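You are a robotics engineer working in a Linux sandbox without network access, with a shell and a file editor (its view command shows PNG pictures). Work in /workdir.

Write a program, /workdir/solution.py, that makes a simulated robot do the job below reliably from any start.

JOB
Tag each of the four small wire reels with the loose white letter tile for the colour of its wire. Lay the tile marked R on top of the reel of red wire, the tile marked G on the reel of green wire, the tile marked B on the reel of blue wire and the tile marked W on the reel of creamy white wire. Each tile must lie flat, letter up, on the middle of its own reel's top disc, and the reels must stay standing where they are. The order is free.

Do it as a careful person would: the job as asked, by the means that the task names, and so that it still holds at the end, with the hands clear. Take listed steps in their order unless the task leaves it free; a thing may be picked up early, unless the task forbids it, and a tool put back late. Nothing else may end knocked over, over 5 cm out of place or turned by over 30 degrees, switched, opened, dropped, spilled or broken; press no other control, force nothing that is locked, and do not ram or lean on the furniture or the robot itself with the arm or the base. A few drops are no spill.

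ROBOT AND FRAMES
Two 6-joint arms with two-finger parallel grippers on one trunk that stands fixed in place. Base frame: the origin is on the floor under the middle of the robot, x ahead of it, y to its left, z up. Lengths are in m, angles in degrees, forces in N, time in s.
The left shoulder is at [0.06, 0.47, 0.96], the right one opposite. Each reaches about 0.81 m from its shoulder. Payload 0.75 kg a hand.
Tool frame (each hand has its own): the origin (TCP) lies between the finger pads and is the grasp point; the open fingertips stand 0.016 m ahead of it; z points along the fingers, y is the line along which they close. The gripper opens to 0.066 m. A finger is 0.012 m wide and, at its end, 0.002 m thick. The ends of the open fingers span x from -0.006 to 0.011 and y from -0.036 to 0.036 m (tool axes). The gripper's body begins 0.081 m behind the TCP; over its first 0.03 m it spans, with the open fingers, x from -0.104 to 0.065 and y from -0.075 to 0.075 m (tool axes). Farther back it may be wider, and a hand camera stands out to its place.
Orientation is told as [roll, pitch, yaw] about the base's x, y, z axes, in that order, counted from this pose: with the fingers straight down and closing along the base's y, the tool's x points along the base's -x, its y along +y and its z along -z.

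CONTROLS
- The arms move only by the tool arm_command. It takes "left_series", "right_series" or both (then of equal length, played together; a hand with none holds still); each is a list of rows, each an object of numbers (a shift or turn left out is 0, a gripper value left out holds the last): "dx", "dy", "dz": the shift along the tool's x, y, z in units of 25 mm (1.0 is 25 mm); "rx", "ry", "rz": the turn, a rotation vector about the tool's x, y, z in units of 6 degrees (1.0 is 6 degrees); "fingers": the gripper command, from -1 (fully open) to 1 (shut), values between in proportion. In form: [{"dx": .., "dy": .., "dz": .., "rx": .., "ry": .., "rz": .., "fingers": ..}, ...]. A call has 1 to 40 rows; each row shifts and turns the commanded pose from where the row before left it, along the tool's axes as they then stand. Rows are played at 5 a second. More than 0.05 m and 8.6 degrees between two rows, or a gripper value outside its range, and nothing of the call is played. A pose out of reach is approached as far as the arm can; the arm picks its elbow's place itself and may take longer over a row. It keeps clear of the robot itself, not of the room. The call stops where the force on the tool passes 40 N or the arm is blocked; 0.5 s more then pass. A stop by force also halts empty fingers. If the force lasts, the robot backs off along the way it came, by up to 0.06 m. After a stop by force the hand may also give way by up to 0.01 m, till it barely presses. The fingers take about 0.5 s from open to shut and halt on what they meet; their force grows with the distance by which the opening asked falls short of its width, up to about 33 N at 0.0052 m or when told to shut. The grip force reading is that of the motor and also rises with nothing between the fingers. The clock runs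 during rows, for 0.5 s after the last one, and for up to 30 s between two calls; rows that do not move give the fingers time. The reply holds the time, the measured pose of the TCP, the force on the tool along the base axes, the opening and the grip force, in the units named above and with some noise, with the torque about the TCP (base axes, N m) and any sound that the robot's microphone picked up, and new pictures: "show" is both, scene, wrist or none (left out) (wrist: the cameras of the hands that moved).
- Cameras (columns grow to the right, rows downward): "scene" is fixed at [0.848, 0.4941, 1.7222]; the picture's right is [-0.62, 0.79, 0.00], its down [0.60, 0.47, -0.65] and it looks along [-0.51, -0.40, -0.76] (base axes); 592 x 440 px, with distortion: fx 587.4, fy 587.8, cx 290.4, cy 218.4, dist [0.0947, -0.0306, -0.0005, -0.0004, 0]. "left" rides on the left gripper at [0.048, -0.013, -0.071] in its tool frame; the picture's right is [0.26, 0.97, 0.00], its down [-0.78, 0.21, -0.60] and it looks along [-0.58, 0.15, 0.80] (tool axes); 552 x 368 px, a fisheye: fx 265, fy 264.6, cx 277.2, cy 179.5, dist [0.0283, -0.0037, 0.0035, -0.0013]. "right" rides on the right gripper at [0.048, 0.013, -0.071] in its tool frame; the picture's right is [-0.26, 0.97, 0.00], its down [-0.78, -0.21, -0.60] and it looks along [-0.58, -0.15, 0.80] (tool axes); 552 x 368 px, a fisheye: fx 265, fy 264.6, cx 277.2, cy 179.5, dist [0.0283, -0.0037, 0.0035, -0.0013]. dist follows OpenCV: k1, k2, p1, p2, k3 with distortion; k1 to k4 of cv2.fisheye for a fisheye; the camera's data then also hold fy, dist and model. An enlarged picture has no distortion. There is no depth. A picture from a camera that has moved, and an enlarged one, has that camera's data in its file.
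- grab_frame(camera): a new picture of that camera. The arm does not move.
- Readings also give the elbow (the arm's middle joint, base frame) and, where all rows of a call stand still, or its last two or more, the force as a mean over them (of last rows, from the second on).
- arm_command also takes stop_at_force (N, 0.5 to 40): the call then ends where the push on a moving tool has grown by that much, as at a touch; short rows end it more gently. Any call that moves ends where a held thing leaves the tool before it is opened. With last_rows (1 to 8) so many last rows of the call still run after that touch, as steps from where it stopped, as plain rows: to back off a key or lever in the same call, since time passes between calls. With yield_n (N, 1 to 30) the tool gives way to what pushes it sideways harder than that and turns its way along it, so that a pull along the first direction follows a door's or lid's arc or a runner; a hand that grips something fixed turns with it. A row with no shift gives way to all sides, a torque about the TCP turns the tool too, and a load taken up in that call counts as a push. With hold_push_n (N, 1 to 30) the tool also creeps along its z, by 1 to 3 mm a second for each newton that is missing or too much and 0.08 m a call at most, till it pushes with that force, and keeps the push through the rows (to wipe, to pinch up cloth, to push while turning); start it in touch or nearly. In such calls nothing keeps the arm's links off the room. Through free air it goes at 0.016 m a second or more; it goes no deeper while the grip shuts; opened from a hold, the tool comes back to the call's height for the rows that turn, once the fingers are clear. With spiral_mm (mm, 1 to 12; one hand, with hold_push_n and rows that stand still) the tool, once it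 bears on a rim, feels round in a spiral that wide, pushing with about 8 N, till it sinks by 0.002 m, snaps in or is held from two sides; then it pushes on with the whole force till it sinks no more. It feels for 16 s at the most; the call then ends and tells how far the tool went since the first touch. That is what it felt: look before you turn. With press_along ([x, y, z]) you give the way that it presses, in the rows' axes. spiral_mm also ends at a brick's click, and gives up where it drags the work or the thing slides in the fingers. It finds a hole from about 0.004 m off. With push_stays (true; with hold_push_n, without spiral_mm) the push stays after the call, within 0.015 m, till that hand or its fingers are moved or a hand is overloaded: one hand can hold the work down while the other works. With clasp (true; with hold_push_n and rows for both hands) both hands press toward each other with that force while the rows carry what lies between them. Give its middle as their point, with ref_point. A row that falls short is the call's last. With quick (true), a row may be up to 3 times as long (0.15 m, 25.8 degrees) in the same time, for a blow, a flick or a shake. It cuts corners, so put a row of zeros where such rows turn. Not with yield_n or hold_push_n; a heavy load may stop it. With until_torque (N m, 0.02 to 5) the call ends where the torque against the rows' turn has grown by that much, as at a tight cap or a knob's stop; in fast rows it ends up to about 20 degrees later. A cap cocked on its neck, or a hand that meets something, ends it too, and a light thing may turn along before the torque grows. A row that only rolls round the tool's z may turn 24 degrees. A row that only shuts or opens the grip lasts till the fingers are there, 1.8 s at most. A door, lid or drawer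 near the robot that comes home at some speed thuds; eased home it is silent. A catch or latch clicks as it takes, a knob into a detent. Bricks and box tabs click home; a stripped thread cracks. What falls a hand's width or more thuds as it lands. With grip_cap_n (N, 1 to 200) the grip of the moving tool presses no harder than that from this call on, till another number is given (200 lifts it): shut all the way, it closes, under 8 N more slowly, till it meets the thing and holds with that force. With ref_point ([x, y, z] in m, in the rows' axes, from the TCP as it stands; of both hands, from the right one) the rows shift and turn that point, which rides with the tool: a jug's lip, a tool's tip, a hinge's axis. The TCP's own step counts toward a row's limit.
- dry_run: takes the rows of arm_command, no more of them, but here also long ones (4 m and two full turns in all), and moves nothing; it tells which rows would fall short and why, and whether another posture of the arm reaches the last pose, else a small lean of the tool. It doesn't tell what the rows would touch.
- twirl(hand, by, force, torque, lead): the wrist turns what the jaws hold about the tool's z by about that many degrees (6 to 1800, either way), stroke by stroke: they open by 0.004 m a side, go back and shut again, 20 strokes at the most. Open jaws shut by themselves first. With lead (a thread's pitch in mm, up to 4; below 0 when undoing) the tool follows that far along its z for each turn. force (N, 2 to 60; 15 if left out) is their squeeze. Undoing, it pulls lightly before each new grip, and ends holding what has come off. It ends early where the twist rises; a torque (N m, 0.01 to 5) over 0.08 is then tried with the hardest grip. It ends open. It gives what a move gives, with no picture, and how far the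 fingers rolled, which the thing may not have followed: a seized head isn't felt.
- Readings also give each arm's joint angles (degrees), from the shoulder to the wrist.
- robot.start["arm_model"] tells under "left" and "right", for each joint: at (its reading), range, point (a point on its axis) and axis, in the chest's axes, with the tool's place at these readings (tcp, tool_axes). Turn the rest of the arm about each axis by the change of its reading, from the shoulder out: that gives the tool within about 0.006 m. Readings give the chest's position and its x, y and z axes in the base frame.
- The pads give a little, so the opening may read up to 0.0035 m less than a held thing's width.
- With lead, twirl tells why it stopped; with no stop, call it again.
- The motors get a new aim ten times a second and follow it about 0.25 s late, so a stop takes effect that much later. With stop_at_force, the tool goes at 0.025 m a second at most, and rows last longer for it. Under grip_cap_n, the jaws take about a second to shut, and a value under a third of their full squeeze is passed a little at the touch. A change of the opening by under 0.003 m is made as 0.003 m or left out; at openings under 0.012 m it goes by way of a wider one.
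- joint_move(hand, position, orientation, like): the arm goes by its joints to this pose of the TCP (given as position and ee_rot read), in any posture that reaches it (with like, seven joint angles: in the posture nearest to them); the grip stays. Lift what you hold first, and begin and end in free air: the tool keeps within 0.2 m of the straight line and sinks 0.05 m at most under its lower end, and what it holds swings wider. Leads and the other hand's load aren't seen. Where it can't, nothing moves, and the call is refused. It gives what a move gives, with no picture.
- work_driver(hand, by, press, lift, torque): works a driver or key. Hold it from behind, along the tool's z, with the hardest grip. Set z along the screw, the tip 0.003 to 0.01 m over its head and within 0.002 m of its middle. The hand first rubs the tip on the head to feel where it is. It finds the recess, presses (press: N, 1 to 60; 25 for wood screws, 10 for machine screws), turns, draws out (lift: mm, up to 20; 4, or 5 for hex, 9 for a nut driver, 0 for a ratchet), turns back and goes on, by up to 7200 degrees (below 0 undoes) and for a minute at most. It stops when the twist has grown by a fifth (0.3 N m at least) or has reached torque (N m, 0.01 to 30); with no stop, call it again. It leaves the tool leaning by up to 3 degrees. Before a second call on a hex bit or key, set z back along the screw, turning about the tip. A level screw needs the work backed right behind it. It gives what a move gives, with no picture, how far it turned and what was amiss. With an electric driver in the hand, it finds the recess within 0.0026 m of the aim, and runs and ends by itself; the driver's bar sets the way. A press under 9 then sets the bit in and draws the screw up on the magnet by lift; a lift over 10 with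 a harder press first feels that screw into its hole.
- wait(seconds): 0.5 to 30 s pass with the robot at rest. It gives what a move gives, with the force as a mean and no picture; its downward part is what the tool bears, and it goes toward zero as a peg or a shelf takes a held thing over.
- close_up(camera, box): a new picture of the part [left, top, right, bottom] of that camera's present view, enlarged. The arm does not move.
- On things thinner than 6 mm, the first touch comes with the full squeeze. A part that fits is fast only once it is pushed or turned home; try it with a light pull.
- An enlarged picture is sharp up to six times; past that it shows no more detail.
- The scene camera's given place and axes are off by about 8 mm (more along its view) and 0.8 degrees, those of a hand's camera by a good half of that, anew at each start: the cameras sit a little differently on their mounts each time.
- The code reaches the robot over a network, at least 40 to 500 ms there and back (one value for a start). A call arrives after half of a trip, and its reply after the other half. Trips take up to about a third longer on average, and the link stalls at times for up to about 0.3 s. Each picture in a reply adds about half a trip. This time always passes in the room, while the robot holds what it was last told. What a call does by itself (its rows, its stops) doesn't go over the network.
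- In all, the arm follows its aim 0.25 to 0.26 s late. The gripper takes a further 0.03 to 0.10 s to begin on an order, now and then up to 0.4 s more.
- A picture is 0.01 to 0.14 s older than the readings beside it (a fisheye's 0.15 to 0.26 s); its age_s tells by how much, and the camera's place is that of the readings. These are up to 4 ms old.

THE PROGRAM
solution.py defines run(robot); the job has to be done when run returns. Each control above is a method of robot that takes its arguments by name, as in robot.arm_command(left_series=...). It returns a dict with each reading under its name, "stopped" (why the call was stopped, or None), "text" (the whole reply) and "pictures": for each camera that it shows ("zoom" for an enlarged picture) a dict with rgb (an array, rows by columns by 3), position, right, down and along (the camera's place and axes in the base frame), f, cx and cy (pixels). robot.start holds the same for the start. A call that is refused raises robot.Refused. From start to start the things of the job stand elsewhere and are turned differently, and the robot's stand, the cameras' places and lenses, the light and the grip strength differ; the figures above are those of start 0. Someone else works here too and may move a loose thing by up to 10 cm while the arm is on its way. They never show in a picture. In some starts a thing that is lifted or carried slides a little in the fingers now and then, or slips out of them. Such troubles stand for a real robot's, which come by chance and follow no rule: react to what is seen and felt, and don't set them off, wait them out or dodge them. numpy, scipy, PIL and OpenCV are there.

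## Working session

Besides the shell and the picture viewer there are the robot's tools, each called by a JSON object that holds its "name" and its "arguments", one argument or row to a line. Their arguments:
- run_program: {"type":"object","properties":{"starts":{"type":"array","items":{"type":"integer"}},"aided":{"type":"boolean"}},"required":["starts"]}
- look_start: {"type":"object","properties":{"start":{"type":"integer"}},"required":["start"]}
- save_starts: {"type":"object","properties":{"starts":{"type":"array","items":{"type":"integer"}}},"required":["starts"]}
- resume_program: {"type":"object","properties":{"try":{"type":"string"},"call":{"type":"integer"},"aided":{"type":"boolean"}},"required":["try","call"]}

Start 0 reads:
clock: 0.0
left_position: [0.3751, 0.1846, 0.9269]
left_ee_rot: [0.4, 0.3, 0.0]
left_force: [0.5, -0.3, 0.3]
left_torque: [-0.06, 0.02, 0.0]
left_gripper_width: 0.0659
left_grip_force: 0.0
left_joint angles: [42.2, 17.1, 0.0, 92.9, 0.0, 70.5, 42.2]
left_elbow: [0.168, 0.3729, 1.2289]
right_position: [0.4069, -0.0923, 0.9082]
right_ee_rot: [-0.5, 0.5, 0.2]
right_force: [-0.4, -0.5, -0.3]
right_torque: [0.0, 0.0, 0.02]
right_gripper_width: 0.0659
right_grip_force: 0.0
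right_joint angles: [47.4, 35.3, 0.0, 66.6, 0.1, 78.8, 47.1]
right_elbow: [0.21, -0.307, 1.17]
chest position: [-0.0, 0.0, 0.9602]
chest axes: [[1.0, -0.0002, 0.0], [0.0002, 1.0, 0.0], [0.0, 0.0, 1.0]]
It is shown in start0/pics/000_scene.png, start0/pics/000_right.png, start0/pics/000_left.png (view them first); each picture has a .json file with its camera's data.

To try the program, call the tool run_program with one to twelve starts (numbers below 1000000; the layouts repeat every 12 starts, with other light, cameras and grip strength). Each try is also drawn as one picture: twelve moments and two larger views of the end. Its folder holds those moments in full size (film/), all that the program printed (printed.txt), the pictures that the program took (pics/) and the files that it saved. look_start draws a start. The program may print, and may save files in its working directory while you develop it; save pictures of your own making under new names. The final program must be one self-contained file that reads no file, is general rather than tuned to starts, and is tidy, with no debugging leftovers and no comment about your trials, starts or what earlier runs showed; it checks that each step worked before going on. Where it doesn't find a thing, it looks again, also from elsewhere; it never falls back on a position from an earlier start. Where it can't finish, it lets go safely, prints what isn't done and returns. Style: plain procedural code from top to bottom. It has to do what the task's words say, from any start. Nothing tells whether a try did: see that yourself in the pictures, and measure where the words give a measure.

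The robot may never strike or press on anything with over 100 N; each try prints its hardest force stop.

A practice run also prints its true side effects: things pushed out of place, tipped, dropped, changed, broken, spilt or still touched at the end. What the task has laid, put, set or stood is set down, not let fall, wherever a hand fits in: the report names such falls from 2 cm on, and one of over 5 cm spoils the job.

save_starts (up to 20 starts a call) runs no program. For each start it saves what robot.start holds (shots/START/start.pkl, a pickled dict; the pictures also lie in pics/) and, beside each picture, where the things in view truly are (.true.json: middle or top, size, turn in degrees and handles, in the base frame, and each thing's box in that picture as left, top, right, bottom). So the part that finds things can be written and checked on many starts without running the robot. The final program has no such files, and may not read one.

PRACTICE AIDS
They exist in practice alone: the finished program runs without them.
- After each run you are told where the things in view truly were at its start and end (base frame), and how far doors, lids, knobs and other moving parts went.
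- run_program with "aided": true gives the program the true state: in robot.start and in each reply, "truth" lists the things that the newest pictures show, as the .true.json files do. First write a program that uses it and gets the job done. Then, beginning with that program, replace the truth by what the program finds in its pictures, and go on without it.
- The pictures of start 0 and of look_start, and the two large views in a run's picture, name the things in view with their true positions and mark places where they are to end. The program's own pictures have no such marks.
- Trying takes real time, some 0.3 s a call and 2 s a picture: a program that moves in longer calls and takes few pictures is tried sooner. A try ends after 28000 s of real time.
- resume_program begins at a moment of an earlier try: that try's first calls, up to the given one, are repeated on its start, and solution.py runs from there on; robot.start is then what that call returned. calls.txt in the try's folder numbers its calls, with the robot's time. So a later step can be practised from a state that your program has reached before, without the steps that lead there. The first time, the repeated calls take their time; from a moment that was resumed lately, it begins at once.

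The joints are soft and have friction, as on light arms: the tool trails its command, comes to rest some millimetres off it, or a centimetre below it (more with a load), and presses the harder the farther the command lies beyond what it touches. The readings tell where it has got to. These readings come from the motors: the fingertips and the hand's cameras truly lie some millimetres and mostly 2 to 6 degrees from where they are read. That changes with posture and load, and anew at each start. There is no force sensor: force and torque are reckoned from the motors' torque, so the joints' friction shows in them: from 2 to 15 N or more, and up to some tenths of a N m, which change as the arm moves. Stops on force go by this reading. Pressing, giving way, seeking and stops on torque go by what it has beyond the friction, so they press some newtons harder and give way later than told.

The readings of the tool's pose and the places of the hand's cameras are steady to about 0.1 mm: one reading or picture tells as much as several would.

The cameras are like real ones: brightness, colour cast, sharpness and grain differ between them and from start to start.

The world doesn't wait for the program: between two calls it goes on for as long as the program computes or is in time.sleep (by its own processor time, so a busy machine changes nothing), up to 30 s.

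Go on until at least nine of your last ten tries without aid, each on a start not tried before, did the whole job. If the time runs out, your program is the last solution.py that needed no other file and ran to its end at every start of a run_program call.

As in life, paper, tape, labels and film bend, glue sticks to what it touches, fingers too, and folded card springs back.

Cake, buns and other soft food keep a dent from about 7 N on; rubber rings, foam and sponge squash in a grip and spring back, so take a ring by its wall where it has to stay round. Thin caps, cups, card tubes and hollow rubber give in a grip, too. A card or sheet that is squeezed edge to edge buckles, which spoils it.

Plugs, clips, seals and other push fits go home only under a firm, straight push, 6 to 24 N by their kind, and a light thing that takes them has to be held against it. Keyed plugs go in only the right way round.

```bash
cd /workdir; ls -laR . | head -50; cat start0/pics/*.json; nproc; python3 -c "import cv2, numpy, scipy; print(cv2.__version__, numpy.__version__, scipy.__version__)"; pip list 2>/dev/null
```

```text
.:
total 16
drwxr-xr-x  4 agent agent 4096 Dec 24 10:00 .
drwxr-xr-x 22 root  root  4096 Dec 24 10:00 ..
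drwxr-xr-x  2 agent agent 4096 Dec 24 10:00 pics
drwxr-xr-x  3 agent agent 4096 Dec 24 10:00 start0

./pics:
total 8
drwxr-xr-x 2 agent agent 4096 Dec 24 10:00 .
drwxr-xr-x 4 agent agent 4096 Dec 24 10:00 ..

./start0:
total 12
drwxr-xr-x 3 agent agent 4096 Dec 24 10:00 .
drwxr-xr-x 4 agent agent 4096 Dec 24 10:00 ..
drwxr-xr-x 2 agent agent 4096 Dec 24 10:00 pics

./start0/pics:
total 1028
drwxr-xr-x 2 agent agent   4096 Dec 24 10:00 .
drwxr-xr-x 3 agent agent   4096 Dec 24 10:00 ..
-rw-r--r-- 1 agent agent    275 Jan  1  1970 000_left.json
-rw-r--r-- 1 agent agent 302134 Jan  1  1970 000_left.png
-rw-r--r-- 1 agent agent    276 Jan  1  1970 000_right.json
-rw-r--r-- 1 agent agent 301524 Jan  1  1970 000_right.png
-rw-r--r-- 1 agent agent    277 Jan  1  1970 000_scene.json
-rw-r--r-- 1 agent agent 423776 Jan  1  1970 000_scene.png
{"position": [0.3276, 0.1712, 0.9979], "right": [-0.2564, 0.9665, 0.0064], "down": [0.7774, 0.2022, 0.5957], "along": [0.5745, 0.1577, -0.8032], "f": 265.0, "cx": 277.2, "cy": 179.5, "fy": 264.6, "dist": [0.0283, -0.0037, 0.0035, -0.0013], "model": "fisheye", "age_s": 0.211}{"position": [0.3591, -0.078, 0.9799], "right": [0.2524, 0.9676, -0.0104], "down": [0.7805, -0.1973, 0.5933], "along": [0.572, -0.1578, -0.8049], "f": 265.0, "cx": 277.2, "cy": 179.5, "fy": 264.6, "dist": [0.0283, -0.0037, 0.0035, -0.0013], "model": "fisheye", "age_s": 0.248}{"position": [0.848, 0.4941, 1.7222], "right": [-0.6174, 0.7867, 0.0], "down": [0.5995, 0.4705, -0.6475], "along": [-0.5094, -0.3998, -0.7621], "f": 587.4, "cx": 290.4, "cy": 218.4, "fy": 587.8, "dist": [0.0947, -0.0306, -0.0005, -0.0004, 0], "model": "radial", "age_s": 0.047}2
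4.12.0 2.3.5 1.16.1
```

View /workdir/start0/pics/000_scene.png

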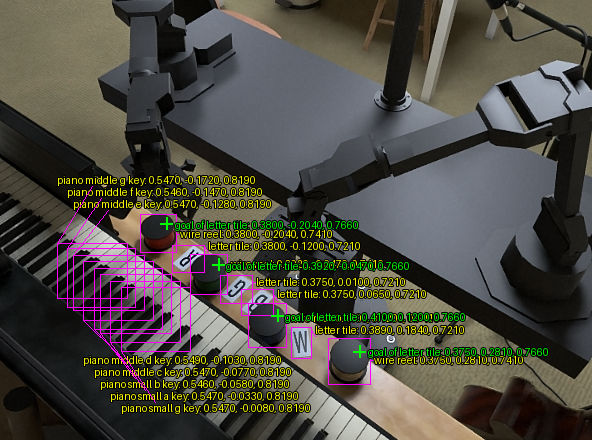

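View /workdir/start0/pics/000_right.png

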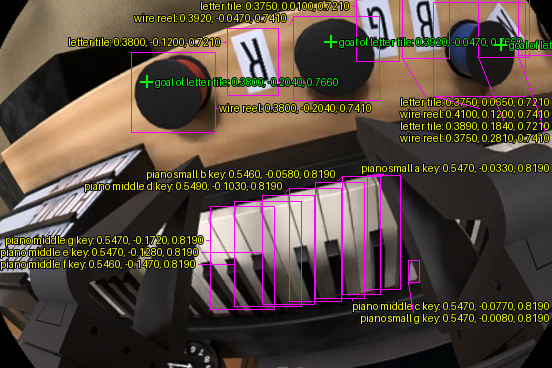

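View /workdir/start0/pics/000_left.png

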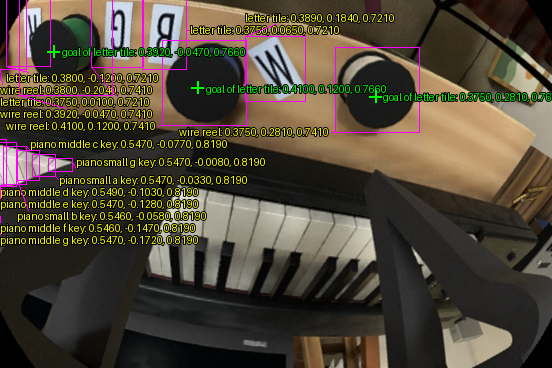

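{"name": "save_starts", "arguments": {
  "starts": [0,1,2,3,4,5,6,7,8,9,10,11,12,13,14,15,16,17,18,19]
}}

```text
shots/0: start.pkl, pics/000_scene.true.json, pics/000_right.true.json, pics/000_left.true.json
shots/1: start.pkl, pics/000_scene.true.json, pics/000_right.true.json, pics/000_left.true.json
shots/2: start.pkl, pics/000_scene.true.json, pics/000_right.true.json, pics/000_left.true.json
shots/3: start.pkl, pics/000_scene.true.json, pics/000_right.true.json, pics/000_left.true.json
shots/4: start.pkl, pics/000_scene.true.json, pics/000_right.true.json, pics/000_left.true.json
shots/5: start.pkl, pics/000_scene.true.json, pics/000_right.true.json, pics/000_left.true.json
shots/6: start.pkl, pics/000_scene.true.json, pics/000_right.true.json, pics/000_left.true.json
shots/7: start.pkl, pics/000_scene.true.json, pics/000_right.true.json, pics/000_left.true.json
shots/8: start.pkl, pics/000_scene.true.json, pics/000_right.true.json, pics/000_left.true.json
shots/9: start.pkl, pics/000_scene.true.json, pics/000_right.true.json, pics/000_left.true.json
shots/10: start.pkl, pics/000_scene.true.json, pics/000_right.true.json, pics/000_left.true.json
shots/11: start.pkl, pics/000_scene.true.json, pics/000_right.true.json, pics/000_left.true.json
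shots/12: start.pkl, pics/000_scene.true.json, pics/000_right.true.json, pics/000_left.true.json
shots/13: start.pkl, pics/000_scene.true.json, pics/000_right.true.json, pics/000_left.true.json
shots/14: start.pkl, pics/000_scene.true.json, pics/000_right.true.json, pics/000_left.true.json
shots/15: start.pkl, pics/000_scene.true.json, pics/000_right.true.json, pics/000_left.true.json
shots/16: start.pkl, pics/000_scene.true.json, pics/000_right.true.json, pics/000_left.true.json
shots/17: start.pkl, pics/000_scene.true.json, pics/000_right.true.json, pics/000_left.true.json
shots/18: start.pkl, pics/000_scene.true.json, pics/000_right.true.json, pics/000_left.true.json
shots/19: start.pkl, pics/000_scene.true.json, pics/000_right.true.json, pics/000_left.true.json
```

```bash
cd /workdir; ls shots/0 shots/0/pics; cat shots/0/pics/000_scene.true.json; echo; python3 -c "
import pickle
d=pickle.load(open('shots/0/start.pkl','rb'))
for k,v in d.items():
    if k=='pictures':
        for c,p in v.items(): print(c,{a:(b if a!='rgb' else b.shape) for a,b in p.items()})
    else: print(k,':',v)
"; free -g; python3 -V; python3 -c "import torch" ; python3 -c "import sklearn"; python3 -c "import matplotlib"; which gcc g++ cc
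```

```text
shots/0:
pics
start.pkl

shots/0/pics:
000_left.json
000_left.png
000_left.true.json
000_right.json
000_right.png
000_right.true.json
000_scene.json
000_scene.png
000_scene.true.json
{"time_s": 0.0, "things": [{"name": "letter tile", "centre": [0.38, -0.12, 0.721], "size": [0.032, 0.062, 0.001], "yaw": -90.0, "tilt": 0, "foot_top_z": [0.72, 0.721], "box": [172, 245, 204, 272]}, {"name": "wire reel", "centre": [0.38, -0.204, 0.741], "size": [0.07, 0.07, 0.043], "yaw": 177.0, "tilt": 0, "foot_top_z": [0.72, 0.763], "box": [140, 214, 176, 252]}, {"name": "letter tile", "centre": [0.375, 0.01, 0.721], "size": [0.032, 0.062, 0.001], "yaw": -90.0, "tilt": 0, "foot_top_z": [0.72, 0.721], "box": [220, 275, 252, 303]}, {"name": "wire reel", "centre": [0.392, -0.047, 0.741], "size": [0.07, 0.07, 0.043], "yaw": -167.0, "tilt": 0, "foot_top_z": [0.72, 0.763], "box": [190, 254, 227, 294]}, {"name": "letter tile", "centre": [0.375, 0.065, 0.721], "size": [0.032, 0.062, 0.001], "yaw": -90.0, "tilt": 0, "foot_top_z": [0.72, 0.721], "box": [241, 289, 273, 315]}, {"name": "wire reel", "centre": [0.41, 0.12, 0.741], "size": [0.07, 0.07, 0.043], "yaw": -90.0, "tilt": 0, "foot_top_z": [0.72, 0.763], "box": [248, 303, 286, 347]}, {"name": "letter tile", "centre": [0.389, 0.184, 0.721], "size": [0.032, 0.062, 0.001], "yaw": 134.0, "tilt": 0, "foot_top_z": [0.72, 0.721], "box": [291, 327, 311, 358]}, {"name": "wire reel", "centre": [0.375, 0.281, 0.741], "size": [0.07, 0.07, 0.043], "yaw": -98.0, "tilt": 0, "foot_top_z": [0.72, 0.763], "box": [328, 338, 370, 384]}, {"name": "piano middle d key", "centre": [0.549, -0.103, 0.819], "handles": [[0.506, -0.103, 0.826]], "moves": "turns", "axis": [0.0, -1.0, 0.0], "pivot": [0.688, -0.103, 0.819], "now": -0.0, "shut_open": [0.0, 3.0], "box":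 [83, 261, 153, 320]}, {"name": "piano middle c key", "centre": [0.547, -0.077, 0.819], "handles": [[0.506, -0.079, 0.826]], "moves": "turns", "axis": [0.0, -1.0, 0.0], "pivot": [0.688, -0.079, 0.819], "now": -0.0, "shut_open": [0.0, 3.0], "box": [94, 268, 162, 329]}, {"name": "piano middle e key", "centre": [0.547, -0.128, 0.819], "handles": [[0.506, -0.126, 0.826]], "moves": "turns", "axis": [0.0, -1.0, 0.0], "pivot": [0.688, -0.126, 0.819], "now": -0.0, "shut_open": [0.0, 3.0], "box": [73, 255, 144, 310]}, {"name": "piano small b key", "centre": [0.546, -0.058, 0.819], "handles": [[0.506, -0.056, 0.826]], "moves": "turns", "axis": [0.0, -1.0, 0.0], "pivot": [0.688, -0.056, 0.819], "now": -0.0, "shut_open": [0.0, 3.0], "box": [100, 274, 171, 333]}, {"name": "piano middle f key", "centre": [0.546, -0.147, 0.819], "handles": [[0.506, -0.15, 0.826]], "moves": "turns", "axis": [0.0, -1.0, 0.0], "pivot": [0.688, -0.15, 0.819], "now": -0.0, "shut_open": [0.0, 3.0], "box": [67, 248, 135, 307]}, {"name": "piano small a key", "centre": [0.547, -0.033, 0.819], "handles": [[0.506, -0.032, 0.826]], "moves": "turns", "axis": [0.0, -1.0, 0.0], "pivot": [0.688, -0.032, 0.819], "now": -0.0, "shut_open": [0.0, 3.0], "box": [110, 281, 180, 342]}, {"name": "piano middle g key", "centre": [0.547, -0.172, 0.819], "handles": [[0.506, -0.173, 0.826]], "moves": "turns", "axis": [0.0, -1.0, 0.0], "pivot": [0.688, -0.173, 0.819], "now": -0.0, "shut_open": [0.0, 3.0], "box": [57, 243, 127, 298]}, {"name": "piano small g key", "centre": [0.547, -0.008, 0.819], "handles": [[0.506, -0.008, 0.826]], "moves": "turns", "axis": [0.0, -1.0, 0.0], "pivot": [0.688, -0.009, 0.819], "now": -0.0, "shut_open": [0.0, 3.0], "box": [121, 287, 190, 351]}]}
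stopped : None
text : clock: 0.0
left_position: [0.3751, 0.1846, 0.9269]
left_ee_rot: [0.4, 0.3, 0.0]
left_force: [0.5, -0.3, 0.3]
left_torque: [-0.06, 0.02, 0.0]
left_gripper_width: 0.0659
left_grip_force: 0.0
left_joint angles: [42.2, 17.1, 0.0, 92.9, 0.0, 70.5, 42.2]
left_elbow: [0.168, 0.3729, 1.2289]
right_position: [0.4069, -0.0923, 0.9082]
right_ee_rot: [-0.5, 0.5, 0.2]
right_force: [-0.4, -0.5, -0.3]
right_torque: [0.0, 0.0, 0.02]
right_gripper_width: 0.0659
right_grip_force: 0.0
right_joint angles: [47.4, 35.3, 0.0, 66.6, 0.1, 78.8, 47.1]
right_elbow: [0.21, -0.307, 1.17]
chest position: [-0.0, 0.0, 0.9602]
chest axes: [[1.0, -0.0002, 0.0], [0.0002, 1.0, 0.0], [0.0, 0.0, 1.0]]
clock : 0.0
left_position : [0.3751, 0.1846, 0.9269]
left_ee_rot : [0.4, 0.3, 0.0]
left_force : [0.5, -0.3, 0.3]
left_torque : [-0.06, 0.02, 0.0]
left_gripper_width : 0.0659
left_grip_force : 0.0
left_joint angles : [42.2, 17.1, 0.0, 92.9, 0.0, 70.5, 42.2]
left_elbow : [0.168, 0.3729, 1.2289]
right_position : [0.4069, -0.0923, 0.9082]
right_ee_rot : [-0.5, 0.5, 0.2]
right_force : [-0.4, -0.5, -0.3]
right_torque : [0.0, 0.0, 0.02]
right_gripper_width : 0.0659
right_grip_force : 0.0
right_joint angles : [47.4, 35.3, 0.0, 66.6, 0.1, 78.8, 47.1]
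right_elbow : [0.21, -0.307, 1.17]
chest position : [-0.0, 0.0, 0.9602]
chest axes : [[1.0, -0.0002, 0.0], [0.0002, 1.0, 0.0], [0.0, 0.0, 1.0]]
scene {'position': array([0.848 , 0.4941, 1.7222]), 'right': array([-0.6174,  0.7867,  0.    ]), 'down': array([ 0.5995,  0.4705, -0.6475]), 'along': array([-0.5094, -0.3998, -0.7621]), 'f': 587.4, 'cx': 290.4, 'cy': 218.4, 'fy': 587.8, 'dist': array([ 0.0947, -0.0306, -0.0005, -0.0004,  0.    ]), 'model': 'radial', 'age_s': 0.047, 'rgb': (440, 592, 3)}
right {'position': array([ 0.3591, -0.078 ,  0.9799]), 'right': array([ 0.2524,  0.9676, -0.0104]), 'down': array([ 0.7805, -0.1973,  0.5933]), 'along': array([ 0.572 , -0.1578, -0.8049]), 'f': 265.0, 'cx': 277.2, 'cy': 179.5, 'fy': 264.6, 'dist': array([ 0.0283, -0.0037,  0.0035, -0.0013]), 'model': 'fisheye', 'age_s': 0.248, 'rgb': (368, 552, 3)}
left {'position': array([0.3276, 0.1712, 0.9979]), 'right': array([-0.2564,  0.9665,  0.0064]), 'down': array([0.7774, 0.2022, 0.5957]), 'along': array([ 0.5745,  0.1577, -0.8032]), 'f': 265.0, 'cx': 277.2, 'cy': 179.5, 'fy': 264.6, 'dist': array([ 0.0283, -0.0037,  0.0035, -0.0013]), 'model': 'fisheye', 'age_s': 0.211, 'rgb': (368, 552, 3)}
arm_model : {'left': {'at': [42.19, 17.08, 0.0, 92.95, -0.02, 70.49, 42.17], 'range': [[-175.0, 175.0], [-104.0, 70.0], [0.0, 0.0], [2.0, 178.0], [-175.0, 175.0], [-105.0, 126.0], [-175.0, 175.0]], 'point': [[0.06, 0.47, -0.048], [0.06, 0.47, 0.0], [0.06, 0.47, 0.0], [0.1675, 0.3726, 0.2693], [0.3067, 0.2464, 0.2008], [0.3763, 0.1833, 0.1665], [0.3756, 0.184, 0.0618]], 'axis': [[0.0, 0.0, -1.0], [0.6716, 0.7409, 0.0], [0.0, 0.0, 0.0], [0.6716, 0.7409, 0.0], [-0.6961, 0.631, 0.3424], [0.6717, 0.7408, 0.0004], [0.0064, -0.0064, 1.0]], 'slides': [False, False, False, False, False, False, False], 'tcp':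 [0.3751, 0.1846, -0.0332], 'tool_axes': [[-1.0, -0.0003, 0.0056], [-0.0003, 1.0, 0.0064], [-0.0057, 0.0064, -1.0]]}, 'right': {'at': [47.4, 35.35, 0.0, 66.65, 0.09, 78.77, 47.14], 'range': [[-175.0, 175.0], [-104.0, 70.0], [0.0, 0.0], [2.0, 178.0], [-175.0, 175.0], [-105.0, 126.0], [-175.0, 175.0]], 'point': [[0.06, -0.47, -0.048], [0.06, -0.47, 0.0], [0.06, -0.47, 0.0], [0.2103, -0.3065, 0.2103], [0.3428, -0.1625, 0.1687], [0.409, -0.0905, 0.1479], [0.4079, -0.0914, 0.0432]], 'axis': [[0.0, 0.0, 1.0], [-0.7361, 0.6769, 0.0], [0.0, 0.0, 0.0], [-0.7361, 0.6769, 0.0], [0.6621, 0.7201, -0.2078], [-0.7359, 0.6771, 0.0015], [-0.01, -0.0088, -0.9999]], 'slides': [False, False, False, False, False, False, False], 'tcp': [0.407, -0.0922, -0.0518], 'tool_axes': [[-1.0, -0.0035, 0.0093], [-0.0035, 1.0, -0.0087], [-0.0092, -0.0088, -0.9999]]}}
               total        used        free      shared  buff/cache   available
Mem:               3           0           3           0           0           3
Swap:              0           0           0
Python 3.13.15Traceback (most recent call last):
  File "<string>", line 1, in <module>
    import torch
ModuleNotFoundError: No module named 'torch'
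Traceback (most recent call last):
  File "<string>", line 1, in <module>
    import sklearn
ModuleNotFoundError: No module named 'sklearn'
Traceback (most recent call last):
  File "<string>", line 1, in <module>
    import matplotlib
ModuleNotFoundError: No module named 'matplotlib'
which: no gcc in (/usr/local/sbin:/usr/local/bin:/usr/sbin:/usr/bin:/sbin:/bin)
which: no g++ in (/usr/local/sbin:/usr/local/bin:/usr/sbin:/usr/bin:/sbin:/bin)
which: no cc in (/usr/local/sbin:/usr/local/bin:/usr/sbin:/usr/bin:/sbin:/bin)
```

```bash
cd /workdir; mkdir -p my; cat > my/mont.py <<'E'
import pickle,cv2,numpy as np,sys
def load(s): return pickle.load(open(f'/workdir/shots/{s}/start.pkl','rb'))
def mont(ims,n):
    while len(ims)%n: ims.append(np.zeros_like(ims[0]))
    return np.vstack([np.hstack(ims[i:i+n]) for i in range(0,len(ims),n)])
if __name__=='__main__':
  for c in ['scene','left','right']:
    ims=[]
    for s in range(12):
        im=load(s)['pictures'][c]['rgb'][:,:,::-1].copy()
        cv2.putText(im,str(s),(10,30),0,1,(0,255,255),2)
        ims.append(im)
    cv2.imwrite(f'/workdir/my/m_{c}.png',mont(ims,3))
E
python3 my/mont.py
```

```text
(no output)
```

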